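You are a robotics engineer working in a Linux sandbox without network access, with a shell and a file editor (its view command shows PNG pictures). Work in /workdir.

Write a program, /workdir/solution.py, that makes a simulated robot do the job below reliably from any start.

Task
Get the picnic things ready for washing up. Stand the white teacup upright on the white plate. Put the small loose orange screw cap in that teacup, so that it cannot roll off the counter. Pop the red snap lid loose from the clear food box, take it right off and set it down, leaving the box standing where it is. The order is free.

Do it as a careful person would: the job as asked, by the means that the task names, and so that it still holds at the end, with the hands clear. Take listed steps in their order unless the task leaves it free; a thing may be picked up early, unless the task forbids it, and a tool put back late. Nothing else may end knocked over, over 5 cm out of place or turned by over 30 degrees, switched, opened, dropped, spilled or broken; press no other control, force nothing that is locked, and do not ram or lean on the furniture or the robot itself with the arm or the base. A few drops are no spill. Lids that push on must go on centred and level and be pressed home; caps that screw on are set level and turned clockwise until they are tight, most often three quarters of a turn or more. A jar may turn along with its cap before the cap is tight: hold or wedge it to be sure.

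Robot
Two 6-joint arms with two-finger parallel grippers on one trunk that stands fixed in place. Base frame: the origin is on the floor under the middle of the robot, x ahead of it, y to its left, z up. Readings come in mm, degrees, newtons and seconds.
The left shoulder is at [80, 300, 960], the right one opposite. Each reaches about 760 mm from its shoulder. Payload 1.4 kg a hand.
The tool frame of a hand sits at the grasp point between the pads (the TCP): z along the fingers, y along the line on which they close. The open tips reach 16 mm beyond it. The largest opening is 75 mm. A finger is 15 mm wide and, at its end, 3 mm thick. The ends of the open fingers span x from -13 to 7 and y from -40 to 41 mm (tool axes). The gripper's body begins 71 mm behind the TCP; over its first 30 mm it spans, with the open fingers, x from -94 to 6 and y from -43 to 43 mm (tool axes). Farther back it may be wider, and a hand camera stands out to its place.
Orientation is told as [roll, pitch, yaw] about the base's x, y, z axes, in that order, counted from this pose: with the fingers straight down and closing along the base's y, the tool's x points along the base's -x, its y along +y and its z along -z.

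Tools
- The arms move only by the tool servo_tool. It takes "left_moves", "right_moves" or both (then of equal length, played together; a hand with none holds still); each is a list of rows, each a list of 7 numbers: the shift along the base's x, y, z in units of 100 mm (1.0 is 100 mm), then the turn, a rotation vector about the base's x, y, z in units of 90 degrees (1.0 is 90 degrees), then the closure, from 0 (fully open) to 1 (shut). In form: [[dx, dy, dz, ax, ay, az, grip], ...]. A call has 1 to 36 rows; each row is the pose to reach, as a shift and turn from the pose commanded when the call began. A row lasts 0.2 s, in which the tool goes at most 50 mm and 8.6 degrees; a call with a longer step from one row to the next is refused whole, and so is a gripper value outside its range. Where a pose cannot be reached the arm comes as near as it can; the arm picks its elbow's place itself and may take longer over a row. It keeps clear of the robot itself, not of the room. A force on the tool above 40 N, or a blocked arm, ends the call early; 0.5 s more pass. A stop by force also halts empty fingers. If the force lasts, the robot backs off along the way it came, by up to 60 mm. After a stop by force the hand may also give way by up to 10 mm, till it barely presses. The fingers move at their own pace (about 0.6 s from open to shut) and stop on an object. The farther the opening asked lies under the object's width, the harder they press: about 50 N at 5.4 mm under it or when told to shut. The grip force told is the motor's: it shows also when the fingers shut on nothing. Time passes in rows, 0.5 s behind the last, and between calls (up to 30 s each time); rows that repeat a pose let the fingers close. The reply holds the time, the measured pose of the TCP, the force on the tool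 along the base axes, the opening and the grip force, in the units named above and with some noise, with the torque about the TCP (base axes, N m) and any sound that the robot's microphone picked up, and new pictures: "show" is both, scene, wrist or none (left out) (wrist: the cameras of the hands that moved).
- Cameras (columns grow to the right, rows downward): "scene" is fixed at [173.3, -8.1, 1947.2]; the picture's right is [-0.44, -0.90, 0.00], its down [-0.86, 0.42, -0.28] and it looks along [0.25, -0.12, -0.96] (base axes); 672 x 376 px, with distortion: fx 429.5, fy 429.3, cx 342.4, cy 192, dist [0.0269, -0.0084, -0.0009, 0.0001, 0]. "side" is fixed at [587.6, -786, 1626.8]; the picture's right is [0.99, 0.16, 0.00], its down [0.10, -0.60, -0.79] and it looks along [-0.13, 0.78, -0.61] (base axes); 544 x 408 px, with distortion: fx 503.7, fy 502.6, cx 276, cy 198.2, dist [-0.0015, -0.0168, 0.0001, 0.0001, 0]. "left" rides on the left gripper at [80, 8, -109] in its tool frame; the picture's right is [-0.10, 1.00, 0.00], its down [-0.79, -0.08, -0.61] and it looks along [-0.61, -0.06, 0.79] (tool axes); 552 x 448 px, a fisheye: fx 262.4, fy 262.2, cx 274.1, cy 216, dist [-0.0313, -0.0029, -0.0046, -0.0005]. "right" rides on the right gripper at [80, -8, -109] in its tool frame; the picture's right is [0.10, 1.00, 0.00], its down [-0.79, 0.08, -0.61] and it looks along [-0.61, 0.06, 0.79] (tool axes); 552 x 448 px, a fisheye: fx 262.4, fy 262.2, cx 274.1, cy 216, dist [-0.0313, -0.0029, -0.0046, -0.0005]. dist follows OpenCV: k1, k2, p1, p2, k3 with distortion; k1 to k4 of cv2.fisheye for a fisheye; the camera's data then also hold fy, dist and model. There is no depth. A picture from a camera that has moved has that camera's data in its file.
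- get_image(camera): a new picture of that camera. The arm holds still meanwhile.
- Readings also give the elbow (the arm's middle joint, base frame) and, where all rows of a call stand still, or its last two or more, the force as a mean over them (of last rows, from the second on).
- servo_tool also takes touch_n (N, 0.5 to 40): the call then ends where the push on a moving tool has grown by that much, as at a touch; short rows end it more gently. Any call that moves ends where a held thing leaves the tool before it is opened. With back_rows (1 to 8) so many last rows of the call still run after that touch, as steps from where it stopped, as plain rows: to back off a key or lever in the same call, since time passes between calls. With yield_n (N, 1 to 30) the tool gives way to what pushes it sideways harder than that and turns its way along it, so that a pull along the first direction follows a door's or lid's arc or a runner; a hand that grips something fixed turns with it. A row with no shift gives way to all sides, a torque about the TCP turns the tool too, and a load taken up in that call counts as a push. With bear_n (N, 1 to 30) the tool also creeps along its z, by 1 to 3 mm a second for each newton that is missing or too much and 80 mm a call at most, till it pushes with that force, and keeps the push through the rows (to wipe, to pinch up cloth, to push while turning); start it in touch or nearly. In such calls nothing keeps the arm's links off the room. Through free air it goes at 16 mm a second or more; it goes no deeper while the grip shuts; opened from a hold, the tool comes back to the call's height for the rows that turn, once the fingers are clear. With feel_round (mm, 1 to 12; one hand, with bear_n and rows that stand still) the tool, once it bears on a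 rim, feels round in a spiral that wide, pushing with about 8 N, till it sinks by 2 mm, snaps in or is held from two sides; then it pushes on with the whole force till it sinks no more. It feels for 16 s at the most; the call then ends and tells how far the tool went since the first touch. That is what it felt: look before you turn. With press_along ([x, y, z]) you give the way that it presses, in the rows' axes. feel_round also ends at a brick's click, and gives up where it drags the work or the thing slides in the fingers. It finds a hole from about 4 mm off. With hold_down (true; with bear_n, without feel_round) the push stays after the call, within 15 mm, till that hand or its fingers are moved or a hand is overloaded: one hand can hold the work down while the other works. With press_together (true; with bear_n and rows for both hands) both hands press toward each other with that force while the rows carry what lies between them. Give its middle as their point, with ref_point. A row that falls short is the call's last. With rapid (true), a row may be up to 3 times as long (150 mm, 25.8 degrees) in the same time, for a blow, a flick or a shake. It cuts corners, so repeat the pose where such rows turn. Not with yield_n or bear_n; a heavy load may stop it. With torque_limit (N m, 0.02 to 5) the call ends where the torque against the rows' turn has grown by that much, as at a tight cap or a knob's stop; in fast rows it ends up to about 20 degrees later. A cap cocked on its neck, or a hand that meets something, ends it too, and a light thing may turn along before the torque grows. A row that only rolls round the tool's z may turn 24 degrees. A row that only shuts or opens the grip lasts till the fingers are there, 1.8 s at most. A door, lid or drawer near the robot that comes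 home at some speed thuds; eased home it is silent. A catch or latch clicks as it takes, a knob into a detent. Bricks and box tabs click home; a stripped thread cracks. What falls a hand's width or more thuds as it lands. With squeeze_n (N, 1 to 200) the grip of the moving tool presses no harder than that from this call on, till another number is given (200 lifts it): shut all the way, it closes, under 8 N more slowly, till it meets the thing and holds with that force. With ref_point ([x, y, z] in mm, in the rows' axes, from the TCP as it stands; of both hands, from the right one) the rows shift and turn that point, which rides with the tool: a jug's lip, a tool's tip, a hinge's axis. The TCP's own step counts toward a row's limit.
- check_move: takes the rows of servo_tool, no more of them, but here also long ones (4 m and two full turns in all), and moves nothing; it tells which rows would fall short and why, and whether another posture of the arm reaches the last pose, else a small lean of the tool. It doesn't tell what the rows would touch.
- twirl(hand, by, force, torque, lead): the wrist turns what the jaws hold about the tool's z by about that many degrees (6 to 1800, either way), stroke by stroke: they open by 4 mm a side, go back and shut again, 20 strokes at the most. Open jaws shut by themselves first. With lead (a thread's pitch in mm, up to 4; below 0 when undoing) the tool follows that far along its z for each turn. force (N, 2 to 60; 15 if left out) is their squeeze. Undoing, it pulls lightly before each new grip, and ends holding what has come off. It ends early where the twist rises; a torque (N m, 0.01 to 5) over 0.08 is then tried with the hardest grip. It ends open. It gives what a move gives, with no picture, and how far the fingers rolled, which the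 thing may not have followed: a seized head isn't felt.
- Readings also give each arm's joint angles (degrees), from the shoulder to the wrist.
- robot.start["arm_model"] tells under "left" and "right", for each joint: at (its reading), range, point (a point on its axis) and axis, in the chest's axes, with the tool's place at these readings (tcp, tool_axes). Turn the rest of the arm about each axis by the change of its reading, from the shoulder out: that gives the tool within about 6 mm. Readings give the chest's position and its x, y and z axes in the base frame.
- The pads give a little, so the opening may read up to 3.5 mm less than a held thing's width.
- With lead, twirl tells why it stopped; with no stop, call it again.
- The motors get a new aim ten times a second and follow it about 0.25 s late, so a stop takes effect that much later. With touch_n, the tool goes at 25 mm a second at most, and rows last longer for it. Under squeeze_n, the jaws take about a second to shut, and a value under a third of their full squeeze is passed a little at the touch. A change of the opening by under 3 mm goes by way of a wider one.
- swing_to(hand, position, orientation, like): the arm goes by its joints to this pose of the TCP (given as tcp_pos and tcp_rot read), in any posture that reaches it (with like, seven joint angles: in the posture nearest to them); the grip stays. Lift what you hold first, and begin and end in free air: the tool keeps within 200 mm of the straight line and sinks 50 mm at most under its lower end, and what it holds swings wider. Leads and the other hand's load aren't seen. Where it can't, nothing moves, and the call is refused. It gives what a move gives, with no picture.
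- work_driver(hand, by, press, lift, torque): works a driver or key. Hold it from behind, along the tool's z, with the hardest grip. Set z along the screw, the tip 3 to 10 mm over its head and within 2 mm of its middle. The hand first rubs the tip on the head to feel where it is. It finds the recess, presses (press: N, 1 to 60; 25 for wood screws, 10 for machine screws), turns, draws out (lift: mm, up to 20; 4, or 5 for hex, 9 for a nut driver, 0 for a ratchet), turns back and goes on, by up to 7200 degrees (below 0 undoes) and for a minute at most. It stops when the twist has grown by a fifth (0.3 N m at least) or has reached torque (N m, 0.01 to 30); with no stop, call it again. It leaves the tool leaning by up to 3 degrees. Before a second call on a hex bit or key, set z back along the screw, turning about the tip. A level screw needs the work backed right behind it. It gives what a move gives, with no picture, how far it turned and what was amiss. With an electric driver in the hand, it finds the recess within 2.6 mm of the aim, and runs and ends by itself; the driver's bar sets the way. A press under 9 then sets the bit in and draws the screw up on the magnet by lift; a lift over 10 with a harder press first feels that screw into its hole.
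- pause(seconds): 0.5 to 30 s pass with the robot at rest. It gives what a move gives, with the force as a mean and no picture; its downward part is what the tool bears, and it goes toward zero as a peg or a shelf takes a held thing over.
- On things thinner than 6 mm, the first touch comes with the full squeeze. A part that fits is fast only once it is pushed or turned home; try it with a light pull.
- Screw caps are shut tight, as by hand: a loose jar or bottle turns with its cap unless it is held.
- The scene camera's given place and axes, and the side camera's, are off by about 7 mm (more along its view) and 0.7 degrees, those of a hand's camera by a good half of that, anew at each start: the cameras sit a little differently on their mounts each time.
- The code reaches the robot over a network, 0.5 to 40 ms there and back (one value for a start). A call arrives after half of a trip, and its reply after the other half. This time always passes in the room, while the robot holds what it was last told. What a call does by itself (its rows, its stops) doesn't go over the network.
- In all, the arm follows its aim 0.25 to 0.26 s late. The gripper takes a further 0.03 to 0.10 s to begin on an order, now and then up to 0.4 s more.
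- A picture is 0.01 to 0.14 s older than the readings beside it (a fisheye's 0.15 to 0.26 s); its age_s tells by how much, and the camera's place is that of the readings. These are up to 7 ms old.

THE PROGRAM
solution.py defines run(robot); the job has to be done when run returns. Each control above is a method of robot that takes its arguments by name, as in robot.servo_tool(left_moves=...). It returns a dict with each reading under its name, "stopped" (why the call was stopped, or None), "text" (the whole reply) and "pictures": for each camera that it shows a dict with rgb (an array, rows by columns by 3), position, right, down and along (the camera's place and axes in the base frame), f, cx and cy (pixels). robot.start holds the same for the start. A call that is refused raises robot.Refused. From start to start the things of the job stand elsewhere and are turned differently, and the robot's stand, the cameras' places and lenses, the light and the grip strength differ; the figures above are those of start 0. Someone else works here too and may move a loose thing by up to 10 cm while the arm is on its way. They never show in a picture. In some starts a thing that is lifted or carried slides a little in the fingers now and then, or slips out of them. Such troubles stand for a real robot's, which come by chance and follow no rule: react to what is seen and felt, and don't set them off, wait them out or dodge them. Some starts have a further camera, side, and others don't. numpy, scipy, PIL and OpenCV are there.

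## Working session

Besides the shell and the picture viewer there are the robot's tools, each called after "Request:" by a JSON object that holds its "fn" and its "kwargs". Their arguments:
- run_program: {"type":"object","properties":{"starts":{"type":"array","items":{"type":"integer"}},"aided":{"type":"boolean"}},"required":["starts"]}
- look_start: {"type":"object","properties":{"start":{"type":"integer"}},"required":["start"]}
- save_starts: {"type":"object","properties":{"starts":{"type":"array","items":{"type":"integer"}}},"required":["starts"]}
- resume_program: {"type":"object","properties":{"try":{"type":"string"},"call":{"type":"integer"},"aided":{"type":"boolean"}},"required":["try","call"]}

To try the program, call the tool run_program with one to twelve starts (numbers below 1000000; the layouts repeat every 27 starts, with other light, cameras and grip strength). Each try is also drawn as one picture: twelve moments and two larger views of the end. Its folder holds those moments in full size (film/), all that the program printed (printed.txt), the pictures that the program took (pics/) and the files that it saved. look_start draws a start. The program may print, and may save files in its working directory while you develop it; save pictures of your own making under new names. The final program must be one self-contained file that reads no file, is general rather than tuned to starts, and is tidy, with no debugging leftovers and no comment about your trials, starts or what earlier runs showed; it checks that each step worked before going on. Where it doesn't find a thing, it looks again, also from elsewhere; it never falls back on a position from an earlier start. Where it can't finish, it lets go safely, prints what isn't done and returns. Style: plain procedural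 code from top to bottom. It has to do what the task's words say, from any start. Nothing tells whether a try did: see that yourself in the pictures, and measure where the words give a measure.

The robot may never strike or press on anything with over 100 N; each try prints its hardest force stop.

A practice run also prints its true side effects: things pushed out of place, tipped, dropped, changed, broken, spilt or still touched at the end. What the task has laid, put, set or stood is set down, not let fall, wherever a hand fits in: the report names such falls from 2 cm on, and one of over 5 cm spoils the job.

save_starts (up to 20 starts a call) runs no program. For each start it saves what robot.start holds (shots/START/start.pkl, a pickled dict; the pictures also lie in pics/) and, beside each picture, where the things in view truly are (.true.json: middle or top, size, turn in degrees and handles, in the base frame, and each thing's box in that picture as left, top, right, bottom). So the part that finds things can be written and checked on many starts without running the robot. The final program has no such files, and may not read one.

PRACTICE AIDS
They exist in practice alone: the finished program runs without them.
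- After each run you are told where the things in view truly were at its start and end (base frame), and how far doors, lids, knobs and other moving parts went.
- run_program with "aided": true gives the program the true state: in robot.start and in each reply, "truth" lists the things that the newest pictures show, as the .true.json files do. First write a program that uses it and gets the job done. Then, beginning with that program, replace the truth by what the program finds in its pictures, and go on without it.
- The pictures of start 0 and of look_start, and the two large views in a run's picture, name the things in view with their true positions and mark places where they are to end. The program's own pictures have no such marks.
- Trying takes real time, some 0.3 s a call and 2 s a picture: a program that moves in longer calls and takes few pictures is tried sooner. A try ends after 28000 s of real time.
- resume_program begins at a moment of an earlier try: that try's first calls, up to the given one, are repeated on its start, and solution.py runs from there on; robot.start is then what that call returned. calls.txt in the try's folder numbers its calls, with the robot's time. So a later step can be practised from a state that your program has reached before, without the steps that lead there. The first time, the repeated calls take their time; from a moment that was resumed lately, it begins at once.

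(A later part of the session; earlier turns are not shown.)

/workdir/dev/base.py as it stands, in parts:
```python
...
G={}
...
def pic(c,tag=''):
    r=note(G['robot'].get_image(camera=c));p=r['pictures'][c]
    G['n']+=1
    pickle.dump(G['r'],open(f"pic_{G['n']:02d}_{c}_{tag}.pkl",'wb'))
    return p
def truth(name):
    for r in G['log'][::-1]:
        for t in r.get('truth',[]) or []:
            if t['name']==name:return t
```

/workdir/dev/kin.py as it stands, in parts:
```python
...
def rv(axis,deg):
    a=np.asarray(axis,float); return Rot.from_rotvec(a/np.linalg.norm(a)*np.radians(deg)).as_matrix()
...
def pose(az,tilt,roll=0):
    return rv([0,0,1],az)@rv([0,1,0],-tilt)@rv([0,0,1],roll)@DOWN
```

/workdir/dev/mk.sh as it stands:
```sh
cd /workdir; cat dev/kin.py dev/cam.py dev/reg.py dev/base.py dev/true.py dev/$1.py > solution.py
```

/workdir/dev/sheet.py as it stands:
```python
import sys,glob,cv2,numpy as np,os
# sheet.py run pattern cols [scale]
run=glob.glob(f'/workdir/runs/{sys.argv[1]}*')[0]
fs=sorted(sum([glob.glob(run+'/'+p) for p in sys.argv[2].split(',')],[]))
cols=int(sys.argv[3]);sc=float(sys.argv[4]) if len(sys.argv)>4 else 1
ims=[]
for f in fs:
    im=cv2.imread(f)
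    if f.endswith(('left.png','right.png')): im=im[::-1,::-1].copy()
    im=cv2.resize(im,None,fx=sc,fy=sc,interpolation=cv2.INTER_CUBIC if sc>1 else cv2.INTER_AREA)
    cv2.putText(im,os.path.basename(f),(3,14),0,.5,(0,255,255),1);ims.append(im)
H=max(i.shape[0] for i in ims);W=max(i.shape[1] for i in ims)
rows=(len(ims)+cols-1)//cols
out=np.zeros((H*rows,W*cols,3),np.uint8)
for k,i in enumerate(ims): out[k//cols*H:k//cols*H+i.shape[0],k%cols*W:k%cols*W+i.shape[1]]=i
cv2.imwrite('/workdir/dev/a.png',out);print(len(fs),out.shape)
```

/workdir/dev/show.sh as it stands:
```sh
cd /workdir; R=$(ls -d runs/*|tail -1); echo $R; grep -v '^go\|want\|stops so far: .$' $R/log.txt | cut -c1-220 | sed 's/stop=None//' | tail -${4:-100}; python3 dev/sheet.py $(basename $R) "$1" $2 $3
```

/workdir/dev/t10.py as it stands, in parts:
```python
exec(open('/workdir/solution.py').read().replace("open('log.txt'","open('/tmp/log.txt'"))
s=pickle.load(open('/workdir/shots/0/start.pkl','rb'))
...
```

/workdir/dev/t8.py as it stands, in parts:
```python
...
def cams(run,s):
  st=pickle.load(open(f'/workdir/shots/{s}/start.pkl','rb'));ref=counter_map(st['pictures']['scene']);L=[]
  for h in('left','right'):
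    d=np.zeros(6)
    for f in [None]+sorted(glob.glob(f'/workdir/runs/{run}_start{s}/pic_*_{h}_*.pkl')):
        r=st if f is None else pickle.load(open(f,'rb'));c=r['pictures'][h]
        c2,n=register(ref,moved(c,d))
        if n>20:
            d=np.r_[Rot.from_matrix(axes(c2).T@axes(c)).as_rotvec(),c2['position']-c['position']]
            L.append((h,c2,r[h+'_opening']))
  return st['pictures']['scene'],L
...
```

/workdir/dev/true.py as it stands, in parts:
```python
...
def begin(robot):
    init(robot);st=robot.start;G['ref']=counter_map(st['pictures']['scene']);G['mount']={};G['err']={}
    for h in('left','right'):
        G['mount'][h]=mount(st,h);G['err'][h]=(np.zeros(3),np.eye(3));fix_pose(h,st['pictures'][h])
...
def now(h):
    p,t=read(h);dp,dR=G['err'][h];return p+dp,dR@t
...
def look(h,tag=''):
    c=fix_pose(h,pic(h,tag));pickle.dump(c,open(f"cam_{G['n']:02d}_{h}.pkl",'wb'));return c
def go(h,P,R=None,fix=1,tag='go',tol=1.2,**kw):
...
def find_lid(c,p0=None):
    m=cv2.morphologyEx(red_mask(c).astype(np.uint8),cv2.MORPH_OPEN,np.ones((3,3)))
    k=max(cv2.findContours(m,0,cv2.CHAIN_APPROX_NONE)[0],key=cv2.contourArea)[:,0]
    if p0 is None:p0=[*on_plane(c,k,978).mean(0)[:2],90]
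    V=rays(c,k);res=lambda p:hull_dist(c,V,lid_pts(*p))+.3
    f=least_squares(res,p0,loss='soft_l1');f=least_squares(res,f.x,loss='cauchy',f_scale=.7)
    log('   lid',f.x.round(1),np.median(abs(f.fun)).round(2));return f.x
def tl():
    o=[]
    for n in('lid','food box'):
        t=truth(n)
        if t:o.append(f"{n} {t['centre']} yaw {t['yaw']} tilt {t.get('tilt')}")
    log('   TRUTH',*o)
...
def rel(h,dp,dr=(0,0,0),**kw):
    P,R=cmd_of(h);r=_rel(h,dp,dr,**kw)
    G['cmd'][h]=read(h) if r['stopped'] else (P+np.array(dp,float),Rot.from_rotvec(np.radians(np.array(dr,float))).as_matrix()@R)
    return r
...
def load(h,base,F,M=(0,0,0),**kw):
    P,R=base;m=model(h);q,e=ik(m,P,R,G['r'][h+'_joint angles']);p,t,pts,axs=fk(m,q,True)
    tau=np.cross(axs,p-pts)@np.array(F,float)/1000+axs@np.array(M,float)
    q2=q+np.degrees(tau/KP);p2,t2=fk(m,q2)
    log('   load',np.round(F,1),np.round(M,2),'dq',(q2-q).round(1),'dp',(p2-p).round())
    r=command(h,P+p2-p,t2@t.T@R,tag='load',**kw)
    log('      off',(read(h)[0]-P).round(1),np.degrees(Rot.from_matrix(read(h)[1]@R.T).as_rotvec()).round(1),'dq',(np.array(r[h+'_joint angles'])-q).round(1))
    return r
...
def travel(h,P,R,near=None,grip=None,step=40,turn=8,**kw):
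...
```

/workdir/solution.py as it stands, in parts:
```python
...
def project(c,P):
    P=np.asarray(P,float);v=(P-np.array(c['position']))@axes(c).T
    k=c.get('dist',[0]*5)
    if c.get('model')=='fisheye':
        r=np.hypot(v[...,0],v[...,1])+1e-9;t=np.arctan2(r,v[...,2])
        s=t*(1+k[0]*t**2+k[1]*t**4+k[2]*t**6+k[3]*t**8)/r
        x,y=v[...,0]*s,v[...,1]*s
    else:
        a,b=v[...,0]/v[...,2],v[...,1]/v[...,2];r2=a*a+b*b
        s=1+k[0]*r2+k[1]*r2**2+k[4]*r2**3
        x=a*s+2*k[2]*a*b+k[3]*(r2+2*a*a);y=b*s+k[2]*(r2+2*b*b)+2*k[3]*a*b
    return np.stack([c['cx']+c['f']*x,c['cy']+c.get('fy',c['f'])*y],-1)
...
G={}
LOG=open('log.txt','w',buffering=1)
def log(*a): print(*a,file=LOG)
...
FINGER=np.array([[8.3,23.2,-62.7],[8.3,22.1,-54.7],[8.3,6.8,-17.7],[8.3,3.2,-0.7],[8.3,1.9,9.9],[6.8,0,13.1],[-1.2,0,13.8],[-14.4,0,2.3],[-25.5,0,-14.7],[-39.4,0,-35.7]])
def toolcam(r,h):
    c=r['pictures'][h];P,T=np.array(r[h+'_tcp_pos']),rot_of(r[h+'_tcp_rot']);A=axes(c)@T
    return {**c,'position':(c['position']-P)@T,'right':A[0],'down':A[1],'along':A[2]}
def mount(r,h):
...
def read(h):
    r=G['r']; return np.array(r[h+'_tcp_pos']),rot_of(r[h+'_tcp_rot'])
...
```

View /workdir/dev/a.png

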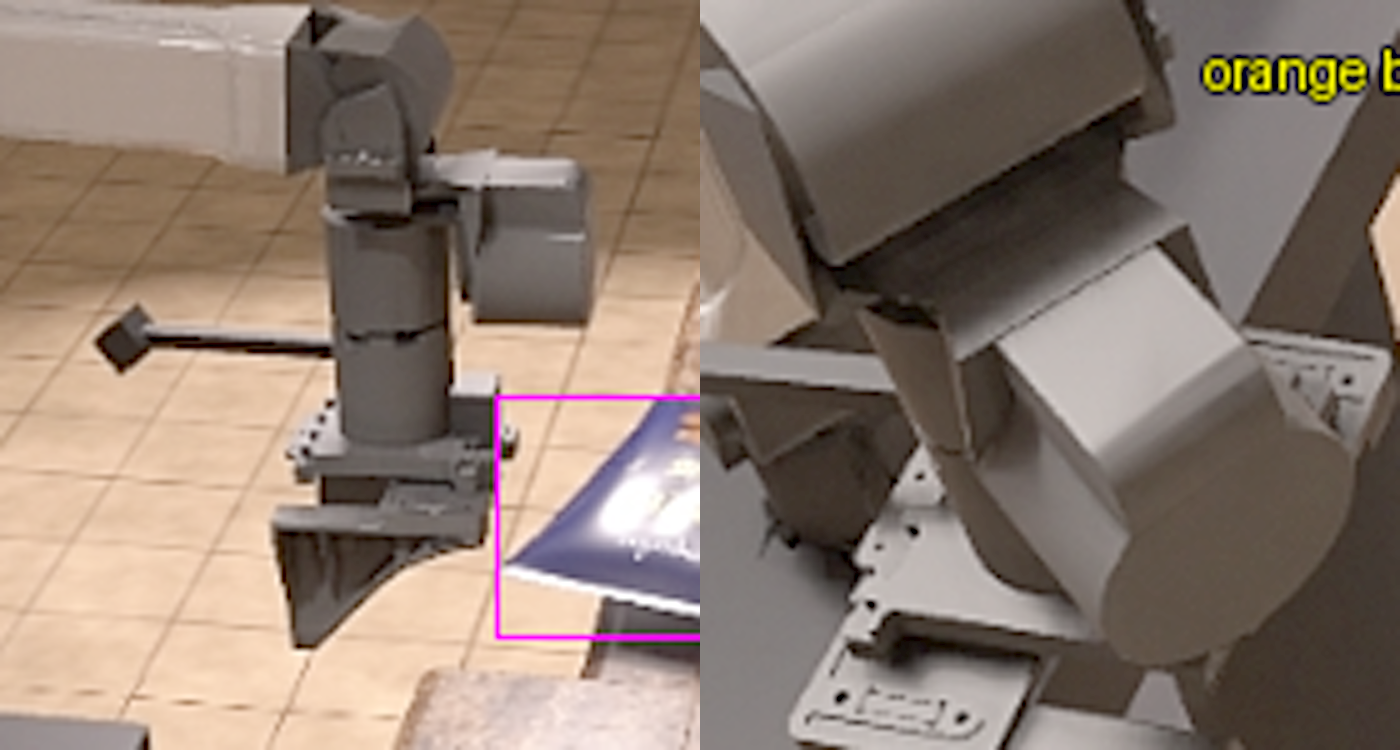

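```bash
cd /workdir; python3 - <<'EOF'
import json,glob
for s in range(27):
    T={}
    for f in glob.glob(f'shots/{s}/pics/*.true.json'):
        for t in json.load(open(f))['things']:T[t['name']]=t
    g=lambda n:[int(v) for v in T[n]['centre'][:2]] if n in T else None
    print(s,'box',g('food box') or g('lid'),'plate',g('side plate'),'cap',g('orange bottle cap'),'cup',g('teacup'),T['teacup']['yaw'],'bag',g('blue snack bag'))
EOF
cat > dev/e7.py <<'EOF'
def run(robot):
    begin(robot);h='right'
    L=find_lid(robot.start['pictures']['scene'])
    travel(h,[430,L[1]-30,1060],pose(0,40));L=find_lid(look(h),L)
    az=82;R=pose(az,37,180);a=np.array([np.cos(np.radians(az)),np.sin(np.radians(az)),0]);O=np.array([L[0],L[1]-50,0])
    travel(h,O+[-20,-80,1010],pose(62,40,180));find_lid(look(h),L)
    go(h,O-65*a+[0,0,945],pose(az-8,37,180),fix=0);look(h)
    go(h,O-45*a+[0,0,932],R,fix=3);look(h)
    go(h,O-26*a+[0,0,930],R,fix=2,step=5);look(h);tl()
    go(h,O-14*a+[0,0,929],R,fix=2,step=5);look(h);tl()
    go(h,O-6*a+[0,0,929],R,fix=2,step=5);look(h);tl();pic('side')
    rel(h,[0,0,0],grip=1,hold=5,tag='shut',squeeze_n=5);look(h);tl()
    rel(h,[0,0,0],grip=1,hold=5,tag='shut',squeeze_n=20);look(h);tl()
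    rel(h,[0,0,0],grip=1,hold=5,tag='shut',squeeze_n=200);look(h);tl();pic('side')
EOF
sh dev/mk.sh e7
```

```text
0 box [580, -250] plate [620, -10] cap [481, -83] cup [444, 112] -178.0 bag [482, 606]
1 box [580, -250] plate [620, -10] cap [471, -185] cup [494, 277] 148.0 bag [482, 606]
2 box [580, -150] plate [620, 90] cap [479, -137] cup [500, 328] 72.0 bag [482, 706]
3 box [580, -200] plate [540, 109] cap [496, -64] cup [607, 277] 9.0 bag [482, 656]
4 box [580, -250] plate [558, 15] cap [464, -189] cup [522, 211] -142.0 bag [482, 606]
5 box [580, -300] plate [629, -100] cap [499, -262] cup [578, 220] -60.0 bag [482, 556]
6 box [580, -300] plate [639, -99] cap [497, -252] cup [476, 152] 160.0 bag [482, 556]
7 box [580, -250] plate [497, 22] cap [458, -195] cup [520, 261] 80.0 bag [482, 606]
8 box [580, -250] plate [640, -42] cap [455, -73] cup [558, 203] -124.0 bag [482, 606]
9 box [580, -250] plate [620, -10] cap [491, -219] cup [517, 234] 60.0 bag [482, 606]
10 box [580, -250] plate [620, -10] cap [483, -238] cup [535, 225] 12.0 bag [482, 606]
11 box [580, -150] plate [620, 90] cap [469, -92] cup [561, 267] -157.0 bag None
12 box [580, -250] plate [614, -55] cap [481, -97] cup [526, 207] 51.0 bag [482, 606]
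13 box [580, -150] plate [620, 90] cap [447, -127] cup [511, 342] 141.0 bag [482, 706]
14 box [580, -200] plate [551, 77] cap [466, -118] cup [524, 295] -22.0 bag [482, 656]
15 box [580, -200] plate [620, 40] cap [481, 2] cup [483, 258] -30.0 bag [482, 656]
16 box [580, -350] plate [620, -110] cap [467, -342] cup [464, 68] -178.0 bag [482, 506]
17 box [580, -250] plate [648, -44] cap [496, -9] cup [490, 219] 107.0 bag [482, 606]
18 box [580, -250] plate [620, -10] cap [453, -63] cup [598, 205] -32.0 bag [482, 606]
19 box [580, -250] plate [640, -56] cap [454, -73] cup [528, 245] -118.0 bag [482, 606]
20 box [580, -200] plate [620, 40] cap [451, -77] cup [491, 318] 85.0 bag [482, 656]
21 box [580, -200] plate [500, 103] cap [450, -188] cup [554, 327] -65.0 bag [482, 656]
22 box [580, -250] plate [527, 58] cap [573, -132] cup [579, 277] -97.0 bag [482, 606]
23 box [580, -250] plate [620, -10] cap [467, -77] cup [593, 173] -94.0 bag [482, 606]
24 box [580, -250] plate [553, 36] cap [442, -154] cup [603, 247] -171.0 bag [482, 606]
25 box [580, -250] plate [522, 0] cap [504, -176] cup [505, 270] 148.0 bag [482, 606]
26 box [580, -150] plate [620, 90] cap [476, -158] cup [534, 281] 75.0 bag [482, 706]
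```

Request:
{"fn": "run_program", "kwargs": {"starts": [2], "aided": true}}

```text
start 2: the program ran to its end; ended at 37 s after 32 calls; force stops 0; side effects: food box is still touched; picture: runs/012_start2/film.png
truly, at the start (base frame, mm): teacup middle [500.0, 328.0, 945.0], turned 72.0 degrees; side plate middle [620.0, 90.0, 924.0], turned -90.0 degrees; orange bottle cap middle [479.0, -137.0, 922.0], turned 24.0 degrees; food box middle [580.0, -150.0, 944.0], turned -90.0 degrees; blue snack bag middle [482.0, 706.0, 940.0], turned 166.0 degrees
truly, at the end (base frame, mm): teacup middle [500.0, 328.0, 945.0], turned 72.0 degrees; side plate middle [620.0, 90.0, 924.0], turned -90.0 degrees; orange bottle cap middle [479.0, -137.0, 922.0], turned 24.0 degrees; food box middle [574.0, -116.0, 945.0], turned -74.0 degrees; lid middle [573.0, -116.0, 974.0], turned -74.0 degrees; kitchen scale tare button middle [694.0, -275.0, 933.0], slid to -0.0 (shut 0.0, open 2.0); kitchen scale middle [780.0, -220.0, 923.0], turned -90.0 degrees; slice of bread middle [721.0, -420.0, 933.0]; bread board middle [722.0, -419.0, 920.0], turned -91.0 degrees; kettle switch middle [783.0, 12.0, 952.0], turned to 0.0 degrees (shut 0.0, open 14.0); blue snack bag middle [482.0, 706.0, 940.0], turned 166.0 degrees; kettle middle [880.0, 37.0, 1028.0], turned -90.0 degrees; jar of rice middle [965.0, -150.0, 993.0], turned -90.0 degrees; kettle base middle [880.0, 68.0, 925.0], turned -90.0 degrees; egg middle [920.0, -400.0, 943.0], turned -90.0 degrees; cereal bowl middle [920.0, -400.0, 948.0], turned -90.0 degrees
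truly, parts that move: kitchen scale tare button slides from 0 (shut) to 2 (open) mm: -0 at the start, -0 to -0 on the way, -0 at the end; kettle switch turns from 0 (shut) to 14 (open) degrees: 0 at the start, 0 to 0 on the way, 0 at the end; toaster cancel button slides from 0 (shut) to 2 (open) mm: -0 at the start, -0 to -0 on the way, -0 at the end
```

```bash
cd /workdir; sh dev/show.sh 'pics/*right.png' 4 0.6 40
```

```text
runs/012_start2
   look left 46 true [ 254.1  477.7 1030.5] [-0.6  0.8 -1.6] moved [ 7.3 -8.4 -1.9]
   look right 13 true [ 237.9 -461.3 1034.2] [ 0.1 -0.4 -0.3] moved [0. 0. 0.]
   lid [ 586.4 -163.9   89.8] 1.19
   travel right [-36.2   1.4   0.   90.8  87.6  89.7 -35.9] -> [ 20.   0.   0.  92.  49. 102.  15.]
travel       t=3.8 r p=[430.5, -193.9, 1058.4] r=[0.0, -39.4, 0.4] F=[0.3, -1.3, -1.6] T=[0.04, 0.01, 0.08] o=75.0 f=0.1 
      joints [19.5, 0.9, 0.0, 91.6, 49.7, 102.0, 14.9]
   look right 157 true [ 429.9 -212.5 1061. ] [ -2.5 -39.6   2.5] moved [ -0.6 -18.6   2.6]
   lid [ 586.4 -163.5   91.2] 0.92
   travel right [ 19.5   0.9   0.   91.6  49.7 102.   14.9] -> [-13.  38.   0.  63.  66.  50. 110.]
travel       t=9.0 r p=[553.7, -252.5, 1014.3] r=[9.4, 35.9, -103.9] F=[1.5, 0.0, 0.5] T=[-0.02, 0.08, 0.05] o=75.0 f=0.1 
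travel       t=9.9 r p=[564.5, -273.5, 1009.5] r=[-1.3, 40.7, -119.1] F=[-7.1, 1.8, -2.6] T=[-0.09, -0.09, -0.01] o=75.0 f=0.1 
      joints [-12.7, 38.0, 0.0, 63.1, 66.8, 50.8, 110.2]
   look right 151 true [ 565.1 -285.3 1010.3] [   1.5   39.7 -115.9] moved [ 1.1  6.8 -1.8]
   lid [ 583.5 -164.7   90.2] 1.07
   look right 105 true [ 577.4 -284.3  948.9] [  -0.9   38.  -108.2] moved [ 0.9 -4.2  1.3]
   look right 74 true [ 581.7 -260.1  931.9] [  0.   37.  -97.7] moved [ 0.3 -0.  -3.2]
   look right 104 true [ 584.  -240.5  932.7] [  1.2  37.2 -97.6] moved [ 0.5 -1.6  1.3]
   TRUTH lid [580.0, -150.0, 973.0] yaw -90.0 tilt 0 food box [580.0, -150.0, 944.0] yaw -90.0 tilt 0
   look right 118 true [ 585.9 -225.9  932.2] [  0.2  37.1 -97.8] moved [ 0.2  1.4 -0.4]
   TRUTH lid [584.0, -143.0, 973.0] yaw -91.0 tilt 0 food box [584.0, -143.0, 944.0] yaw -91.0 tilt 0
   look right 121 true [ 586.2 -222.3  932.1] [  0.2  37.4 -98.2] moved [ 0.2 -0.9  0.6]
   TRUTH lid [584.0, -143.0, 973.0] yaw -90.0 tilt 0 food box [584.0, -143.0, 944.0] yaw -90.0 tilt 0
shut         t=30.7 r p=[583.6, -197.1, 931.7] r=[-1.9, 38.9, -99.9] F=[4.8, -6.8, 7.8] T=[-0.08, 0.3, 0.21] o=66.9 f=3.3 
   look right 128 true [ 586.4 -213.   932.1] [  0.1  38.3 -97.8] moved [0.2 1.2 0.1]
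   TRUTH lid [583.0, -132.0, 973.0] yaw -84.0 tilt 0 food box [583.0, -132.0, 944.0] yaw -84.0 tilt 0
shut         t=33.3 r p=[583.6, -192.2, 931.6] r=[-1.9, 39.0, -99.2] F=[-5.8, -3.4, 5.1] T=[-0.02, 0.13, 0.02] o=63.9 f=16.2 
   look right 136 true [ 586.2 -207.6  932. ] [  0.1  38.3 -97.1] moved [-0.2  0.5  0.1]
   TRUTH lid [580.0, -126.0, 974.0] yaw -80.0 tilt 0 food box [581.0, -126.0, 944.0] yaw -80.0 tilt 0
shut         t=35.8 r p=[582.2, -185.4, 931.7] r=[-1.6, 39.1, -98.3] F=[-5.0, -1.6, 5.8] T=[-0.24, 0.21, 0.15] o=60.6 f=53.5 
   look right 133 true [ 584.7 -199.9  932.2] [  0.4  38.5 -96.1] moved [-0.1  1.   0.1]
   TRUTH lid [573.0, -116.0, 974.0] yaw -74.0 tilt 2 food box [574.0, -116.0, 945.0] yaw -74.0 tilt 2
11 (807, 1324, 3)
```

View /workdir/dev/a.png

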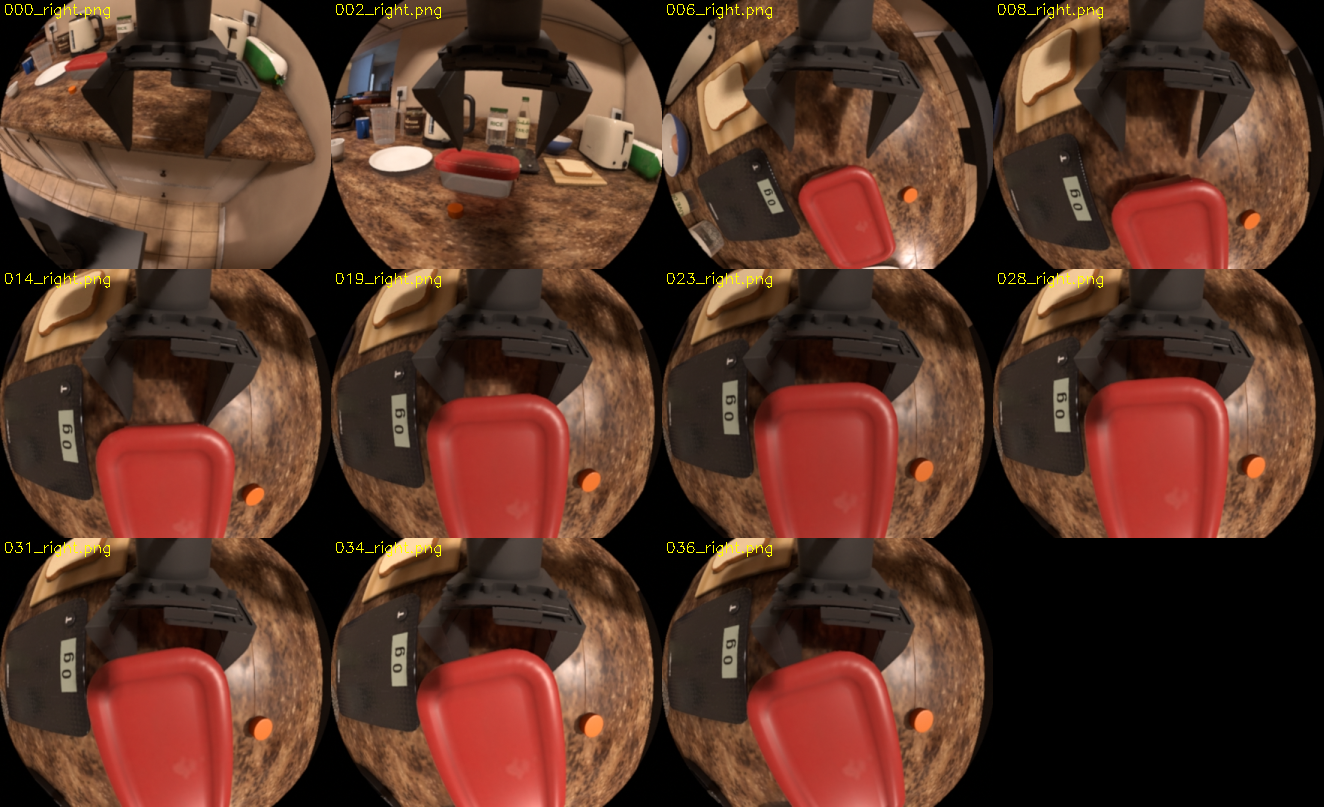

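```bash
cd /workdir; grep '^go' runs/012_start2/log.txt | cut -c13-150
```

```text
 t=12.4 r p=[576.0, -268.3, 946.8] r=[-3.0, 38.5, -110.1] F=[-8.9, 2.2, -1.5] T=[0.08, -0.01, 0.0] o=75.0 f=0.0 stop=None
 t=14.4 r p=[580.0, -245.0, 933.5] r=[-1.6, 37.6, -100.1] F=[6.8, -4.0, 3.9] T=[-0.15, -0.01, -0.21] o=74.9 f=0.0 stop=None
 t=15.1 r p=[580.0, -244.7, 933.4] r=[-1.8, 37.6, -100.1] F=[4.9, -4.4, 3.4] T=[-0.1, -0.1, -0.18] o=74.4 f=0.1 stop=None
 t=15.8 r p=[579.9, -244.1, 933.0] r=[-1.9, 37.6, -99.8] F=[-8.8, 0.1, 1.6] T=[-0.04, -0.13, -0.13] o=75.0 f=0.0 stop=None
 t=16.6 r p=[579.9, -244.1, 933.1] r=[-1.6, 37.7, -99.6] F=[3.5, -3.6, 4.2] T=[-0.15, 0.17, 0.03] o=75.0 f=0.1 stop=None
 t=19.2 r p=[582.6, -230.6, 933.4] r=[-1.3, 38.0, -100.2] F=[10.9, -6.9, 5.8] T=[-0.13, 0.29, 0.22] o=75.1 f=0.0 stop=None
 t=20.3 r p=[582.3, -225.4, 933.3] r=[-1.1, 37.9, -99.9] F=[-0.7, -5.8, 5.7] T=[-0.08, 0.25, 0.21] o=75.0 f=0.0 stop=None
 t=21.0 r p=[581.8, -222.9, 932.6] r=[-0.9, 37.7, -99.4] F=[-12.3, -4.7, 4.2] T=[-0.03, 0.26, 0.32] o=75.0 f=0.1 stop=None
 t=23.0 r p=[582.8, -211.3, 932.3] r=[-2.2, 37.6, -100.2] F=[-11.2, -6.6, 6.5] T=[-0.04, -0.52, -0.46] o=75.0 f=0.0 stop=None
 t=23.7 r p=[583.6, -210.1, 932.2] r=[-1.9, 37.8, -99.9] F=[1.7, -5.2, 6.7] T=[-0.1, 0.11, 0.04] o=75.0 f=0.0 stop=None
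 t=24.4 r p=[583.5, -209.7, 932.5] r=[-1.6, 37.9, -99.7] F=[9.6, -8.1, 8.2] T=[-0.13, 0.37, 0.31] o=75.0 f=0.0 stop=None
 t=26.2 r p=[583.5, -207.9, 932.2] r=[-1.6, 38.1, -100.2] F=[4.0, -8.8, 9.0] T=[-0.11, 0.37, 0.3] o=75.0 f=0.0 stop=None
 t=26.9 r p=[583.4, -206.5, 932.0] r=[-1.8, 38.0, -100.4] F=[-1.1, -8.0, 7.2] T=[-0.14, 0.31, 0.31] o=75.1 f=0.1 stop=None
 t=27.6 r p=[583.6, -205.2, 931.9] r=[-1.7, 38.1, -100.1] F=[3.3, -9.0, 9.0] T=[-0.15, 0.38, 0.3] o=75.1 f=0.0 stop=None
```

```bash
cd /workdir; cat > dev/t11.py <<'EOF'
exec(open('/workdir/solution.py').read().replace("open('log.txt'","open('/tmp/log.txt'"))
import glob
ims=[]
for s,run in((0,'010'),(2,'012'),(3,'011')):
    st=pickle.load(open(f'/workdir/shots/{s}/start.pkl','rb'));h='right'
    c=toolcam(st,h);m,A=mount(st,h);print(s,'given',c['position'].round(1),'fit',m.round(1),c['f'],c['cx'],c['cy'])
    for f in sorted(glob.glob(f'/workdir/runs/{run}*/pic_0[123]_right*')):
        r=pickle.load(open(f,'rb'));print('     ',mount(r,h)[0].round(1))
    c['position']=m;im=cv2.resize(c['rgb'][:,:,::-1],None,fx=3,fy=3,interpolation=cv2.INTER_CUBIC);im=(255*(im/255)**.6).astype('uint8')
    for sg in(1,-1):
        W=(FINGER+[0,37.5,0])*[1,sg,1]
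        for p in project(c,W):cv2.circle(im,tuple(((p+.5)*3-.5).round().astype(int).tolist()),2,(0,255,0),-1)
    ims.append(im[500:1100,350:1350][::-1,::-1][150:])
cv2.imwrite('/workdir/dev/a.png',np.vstack(ims))
EOF
python3 dev/t11.py
```

```text
0 given [  80.4   -7.8 -110.1] fit [  78.4  -10.7 -109.1] 262.4 274.1 216.0
      [  77.9  -10.7 -107.5]
      [  78.   -10.4 -107.6]
      [  78.1  -10.3 -107.5]
2 given [  78.    -8.  -107.4] fit [  87.1   -7.6 -117. ] 262.4 274.1 216.0
      [  86.9   -7.4 -116.2]
      [  86.9   -7.3 -117.4]
      [  86.8   -7.3 -117.5]
3 given [  79.7   -7.6 -110.5] fit [  86.2   -7.1 -114. ] 262.4 274.1 216.0
      [  86.3   -7.3 -113.8]
      [  85.8   -7.2 -113.1]
      [  85.9   -7.1 -113.7]
```

View /workdir/dev/a.png

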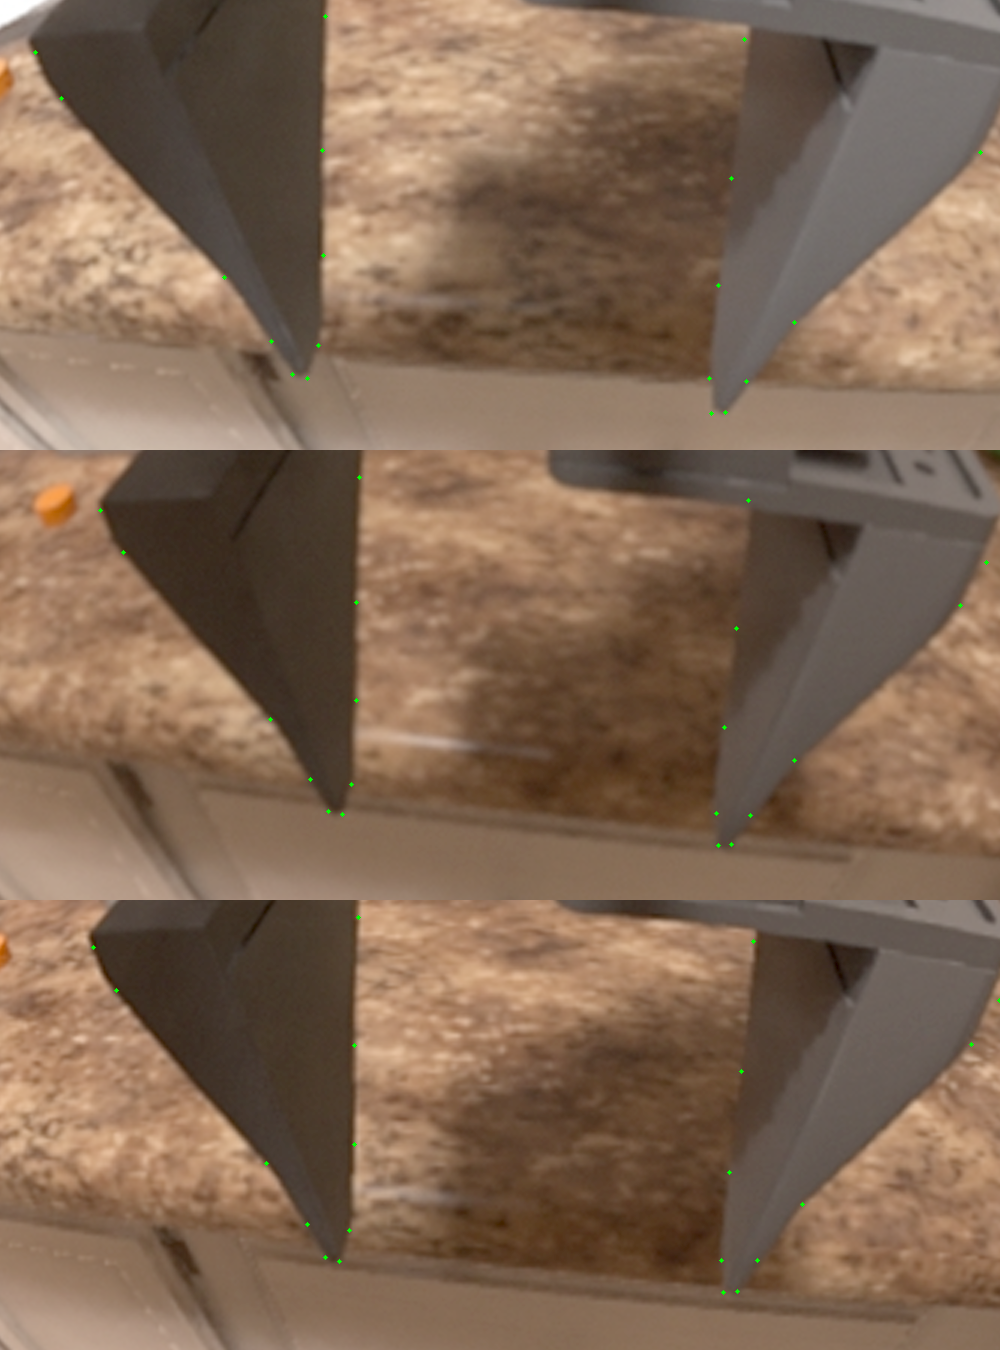

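```bash
cd /workdir; cat > dev/e8.py <<'EOF'
def dirv(az): return np.array([np.cos(np.radians(az)),np.sin(np.radians(az)),0])
def run(robot):
    begin(robot);h='right'
    L=find_lid(robot.start['pictures']['scene'])
    travel(h,[430,L[1],1060],pose(0,40));L=find_lid(look(h),L);O=np.array([L[0],L[1],0])
    R=pose(0,82,-90)
    travel(h,O+[-80,0,1010],R,grip=.5);look(h)
    go(h,O+[-80,0,973],R,fix=1);look(h)
    go(h,O+[-56,0,973],R,fix=2,step=8)
    rel(h,[0,0,0],grip=1,hold=4,tag='shut');tl()
    rel(h,[0,0,2],[0,0,-18],turn=2,ref_point=[56,0,0],tag='turn');look(h);tl()
    rel(h,[0,0,-2],grip=.5,hold=3);rel(h,-35*dirv(-18));tl()
    travel(h,O+[-100,-40,1060],pose(0,45,-90),grip=0);L=find_lid(look(h),L);O=np.array([L[0],L[1],0])
    az=L[2];R=pose(az,37,180);a=dirv(az)
    travel(h,O-115*a+[-10,0,1010],pose(az-14,40,180));find_lid(look(h),L)
    go(h,O-105*a+[0,0,945],pose(az-4,37,180),fix=0);look(h)
    go(h,O-92*a+[0,0,932],R,fix=3);look(h)
    go(h,O-72*a+[0,0,930],R,fix=2,step=5);look(h);tl()
    go(h,O-56*a+[0,0,930],R,fix=1,step=3);look(h);tl()
    rel(h,[0,0,0],grip=1,hold=5,tag='shut',squeeze_n=5);look(h);tl()
    rel(h,[0,0,0],grip=1,hold=5,tag='shut',squeeze_n=200);look(h);tl();pic('side')
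    base=read(h)
    for N in (2,4,6,8,10,12,14):
        F=np.array([0,0,-N]);load(h,base,F,np.cross(.125*a,F),step=5,turn=2);look(h);tl()
    pic('side')
EOF
sh dev/mk.sh e8
```

```text
(no output)
```

Request:
{"fn": "run_program", "kwargs": {"starts": [0], "aided": true}}

```text
start 0: the program crashed; ended at 21 s after 17 calls; force stops 0; side effects: none; picture: runs/013_start0/film.png
truly, at the start (base frame, mm): teacup middle [444.0, 112.0, 945.0], turned -178.0 degrees; side plate middle [620.0, -10.0, 924.0], turned -90.0 degrees; orange bottle cap middle [481.0, -83.0, 922.0], turned 51.0 degrees; food box middle [580.0, -250.0, 944.0], turned -90.0 degrees; blue snack bag middle [482.0, 606.0, 940.0], turned 166.0 degrees; lid middle [580.0, -250.0, 973.0], turned -90.0 degrees; towel drawer middle [629.0, 399.0, 783.0], slid to -0.0 (shut 0.0, open 450.0)
truly, at the end (base frame, mm): teacup middle [444.0, 112.0, 945.0], turned -178.0 degrees; side plate middle [620.0, -10.0, 924.0], turned -90.0 degrees; orange bottle cap middle [481.0, -83.0, 922.0], turned 51.0 degrees; food box middle [615.0, -254.0, 944.0], turned -99.0 degrees; lid middle [615.0, -254.0, 973.0], turned -99.0 degrees; kitchen scale tare button middle [694.0, -375.0, 933.0], slid to -0.0 (shut 0.0, open 2.0); kitchen scale middle [780.0, -320.0, 923.0], turned -90.0 degrees; blue snack bag middle [482.0, 606.0, 940.0], turned 166.0 degrees; slice of bread middle [719.0, -520.0, 933.0]; bread board middle [720.0, -520.0, 920.0], turned -90.0 degrees; kettle switch middle [783.0, -88.0, 952.0], turned to 0.0 degrees (shut 0.0, open 14.0); towel drawer middle [629.0, 399.0, 783.0], slid to -0.0 (shut 0.0, open 450.0)
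truly, parts that move: towel drawer slides from 0 (shut) to 450 (open) mm: -0 at the start, -0 to -0 on the way, -0 at the end; kitchen scale tare button slides from 0 (shut) to 2 (open) mm: -0 at the start, -0 to -0 on the way, -0 at the end; kettle switch turns from 0 (shut) to 14 (open) degrees: 0 at the start, 0 to 0 on the way, 0 at the end; kettle lid turns from 0 (shut) to 82 (open) degrees: -0 at the start, -0 to -0 on the way, -0 at the end
Traceback (most recent call last):
  File "solution.py", line 314, in run
    travel(h,O-115*a+[-10,0,1010],pose(az-14,40,180));find_lid(look(h),L)
    ~~~~~~^^^^^^^^^^^^^^^^^^^^^^^^^^^^^^^^^^^^^^^^^^^
  File "solution.py", line 289, in travel
    p,t=fk(m,q0+s*(q1-q0));path.append((p+ep*(1-s),Rot.from_rotvec(er*(1-s)).as_matrix()@t))
                   ~~^~~
TypeError: unsupported operand type(s) for -: 'NoneType' and 'float'
```

```bash
cd /workdir; sh dev/show.sh 'pics/*right.png' 5 0.5 70 | grep -v 'travel\|joints' | sed 's/ food box.*//'
```

```text
runs/013_start0
   look left 63 true [ 306.9  305.  1031.6] [-2.  -1.4  2.2] moved [1.3 4.2 0. ]
   look right 46 true [ 259.4 -442.8 1026.7] [3.2 1.5 1.2] moved [17.4 21.6 -7.4]
   lid [ 587.9 -238.    91. ] 0.8
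   look right 191 true [ 424.5 -253.7 1048.7] [ -5.7 -37.6   4.3] moved [ -6.  -17.   -9.2]
   lid [ 588.4 -239.    90.3] 0.45
   look right 54 true [ 523.2 -233.1 1006.4] [ 82.5  -0.8 -90.8] moved [14.9  5.6 -9.3]
   look right 23 true [ 509.5 -240.2  972.7] [ 81.8   0.4 -90.4] moved [ 0.7 -0.3  0.5]
shut         t=14.6 r p=[505.8, -248.5, 1000.1] r=[87.0, 0.9, -91.1] F=[-1.2, 0.0, -0.5] T=[-0.01, -0.11, -0.01] o=15.3 f=50.0 
   TRUTH lid [585.0, -250.0, 974.0] yaw -90.0 tilt 0
turn         t=16.8 r p=[507.5, -235.2, 1002.7] r=[87.0, 1.2, -104.6] F=[1.2, 0.7, 0.6] T=[0.03, 0.03, -0.03] o=0.0 f=38.7 stop=stopped in row 9 (right hand): the held thing left the tool; the commanded pose is now the m
       stopped in row 9 (right hand): the held thing left the tool; the commanded pose is now the measured one
   look right 44 true [ 533.9 -226.2  977.3] [  83.    -1.6 -103.4] moved [-0.7 -0.9  0. ]
   TRUTH lid [615.0, -254.0, 973.0] yaw -99.0 tilt 0
rel          t=18.5 r p=[507.4, -235.0, 1002.3] r=[86.9, 1.2, -104.6] F=[0.0, 0.0, 1.2] T=[-0.03, 0.05, 0.0] o=38.3 f=0.0 
rel          t=19.4 r p=[476.9, -224.3, 997.5] r=[86.2, 0.6, -104.5] F=[3.9, 0.1, -0.9] T=[-0.07, 0.09, 0.05] o=38.3 f=0.1 
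   TRUTH lid [615.0, -254.0, 973.0] yaw -99.0 tilt 0
   look right 112 true [ 474.6 -277.3 1061.1] [ 45.7   2.7 -90.8] moved [-12.3   2.4   3.6]
   lid [ 622.1 -240.8   81.5] 0.72
6 (448, 1380, 3)
```

```bash
cd /workdir; sed -n 12,32p runs/013_start0/log.txt | cut -c1-150; sh dev/show.sh 'film/0[5-9]*.png' 3 0.9 0
```

```text
   look right 54 true [ 523.2 -233.1 1006.4] [ 82.5  -0.8 -90.8] moved [14.9  5.6 -9.3]
go           t=9.1 r p=[482.5, -250.5, 998.2] r=[86.5, 1.2, -91.5] F=[0.3, 0.6, 2.9] T=[-0.06, 0.11, -0.04] o=38.2 f=0.1 stop=None
go           t=9.8 r p=[482.5, -250.1, 998.1] r=[86.5, 1.2, -91.5] F=[0.1, 0.6, 1.7] T=[-0.06, 0.05, 0.0] o=38.2 f=0.0 stop=None
      at [ 508.8 -239.9  972.2] want [ 508.4 -239.   973. ]
   look right 23 true [ 509.5 -240.2  972.7] [ 81.8   0.4 -90.4] moved [ 0.7 -0.3  0.5]
go           t=11.4 r p=[503.0, -248.7, 997.4] r=[86.8, 1.3, -90.7] F=[-3.9, 0.7, 1.4] T=[0.02, -0.1, -0.04] o=38.2 f=0.1 stop=None
go           t=12.1 r p=[504.3, -249.9, 996.1] r=[86.3, 1.1, -91.2] F=[-1.6, 0.2, 2.6] T=[0.05, -0.03, -0.02] o=38.2 f=0.1 stop=None
go           t=12.8 r p=[505.4, -248.9, 997.3] r=[86.5, 0.7, -91.1] F=[-3.2, -0.1, 0.2] T=[0.06, -0.01, 0.05] o=38.2 f=0.1 stop=None
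      at [ 532.4 -239.   971.9] want [ 532.4 -239.   973. ]
shut         t=14.6 r p=[505.8, -248.5, 1000.1] r=[87.0, 0.9, -91.1] F=[-1.2, 0.0, -0.5] T=[-0.01, -0.11, -0.01] o=15.3 f=50.0 stop=None
   TRUTH lid [585.0, -250.0, 974.0] yaw -90.0 tilt 0 food box [585.0, -250.0, 944.0] yaw -90.0 tilt 0
turn         t=16.8 r p=[507.5, -235.2, 1002.7] r=[87.0, 1.2, -104.6] F=[1.2, 0.7, 0.6] T=[0.03, 0.03, -0.03] o=0.0 f=38.7 stop=stopped in row 9 (righ
       stopped in row 9 (right hand): the held thing left the tool; the commanded pose is now the measured one
   look right 44 true [ 533.9 -226.2  977.3] [  83.    -1.6 -103.4] moved [-0.7 -0.9  0. ]
   TRUTH lid [615.0, -254.0, 973.0] yaw -99.0 tilt 0 food box [615.0, -254.0, 944.0] yaw -99.0 tilt 0
rel          t=18.5 r p=[507.4, -235.0, 1002.3] r=[86.9, 1.2, -104.6] F=[0.0, 0.0, 1.2] T=[-0.03, 0.05, 0.0] o=38.3 f=0.0 stop=None
rel          t=19.4 r p=[476.9, -224.3, 997.5] r=[86.2, 0.6, -104.5] F=[3.9, 0.1, -0.9] T=[-0.07, 0.09, 0.05] o=38.3 f=0.1 stop=None
   TRUTH lid [615.0, -254.0, 973.0] yaw -99.0 tilt 0 food box [615.0, -254.0, 944.0] yaw -99.0 tilt 0
   travel right [ 16.9   4.8   0.  155.1 -65.5 121.3  92.9] -> [ -7. -11.   0. 110.  32.  84.  88.]
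travel       t=21.4 r p=[460.6, -288.7, 1082.9] r=[49.8, 2.5, -92.0] F=[-2.6, 1.9, -4.9] T=[-0.01, -0.08, -0.12] o=75.1 f=0.0 stop=None
      joints [-6.9, -11.8, 0.0, 111.5, 30.7, 84.7, 88.8]
runs/013_start0
5 (720, 1728, 3)
```

View /workdir/dev/a.png

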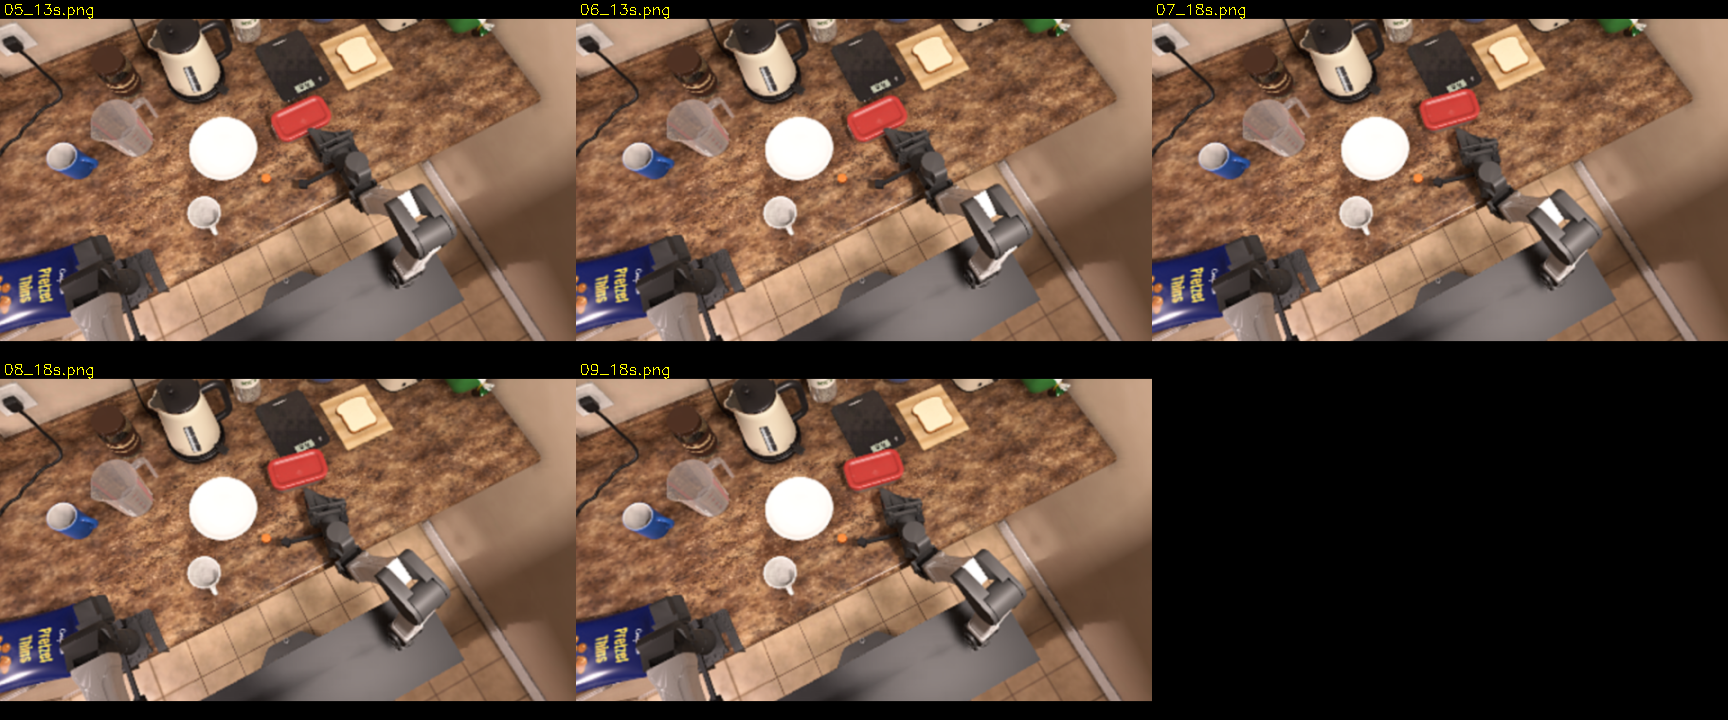

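```bash
cd /workdir; cat >> dev/true.py <<'EOF'
def dirv(az): return np.array([np.cos(np.radians(az)),np.sin(np.radians(az)),0])
def boxpose():
    t=truth('food box');return np.array(t['centre'])*[1,1,0]+G['off'],rv([0,0,1],t['yaw']+90)
EOF
cat > dev/e9.py <<'EOF'
def probe(h,R,pt,d):
    O,B=boxpose();d=B@np.array(d,float);tipt=np.array([3,0,14.]);R=B@R
    P=O+B@np.array(pt,float)-R@tipt
    go(h,P,R,fix=2);look(h)
    for i in range(20):
        P=P+2*d;go(h,P,R,fix=0)
        O2,B2=boxpose()
        if np.linalg.norm(O2-O)>1.9 or abs(B2[0,1]-B[0,1])>.03:break
    look(h);p,t=now(h);O2,B2=boxpose()
    print('PROBE',pt,'tip in box',((p+t@tipt-O2)@B2).round(1),'moved',(O2-O).round(),truth('food box')['yaw'],truth('food box')['tilt'])
    go(h,O2+B2@np.array(pt,float)-R@tipt,R,fix=0)
def run(robot):
    begin(robot);h='right'
    L=find_lid(robot.start['pictures']['scene'])
    travel(h,[430,L[1],1060],pose(0,40));L=find_lid(look(h),L);O=np.array([L[0],L[1],0]);G['off']=O-np.array(truth('food box')['centre'])*[1,1,0]
    R=pose(0,75,-90)
    travel(h,O+[-80,0,1010],R,grip=1);look(h)
    for z in(979,972,962,958,952,945):probe(h,R,[-58,0,z],[1,0,0])
    for z in(935,926,919):probe(h,pose(0,66,-90),[-54,0,z],[1,0,0])
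    O,B=boxpose();R=pose(50,70,-90)
    travel(h,O+[-50,-130,990],R);look(h)
    for z in(972,962,956,948,935,922):probe(h,R,[0,-96,z],[0,1,0])
    for z in(972,955,935,922):probe(h,R,[-46,-86,z],[.7,.7,0])
EOF
sh dev/mk.sh e9
```

```text
(no output)
```

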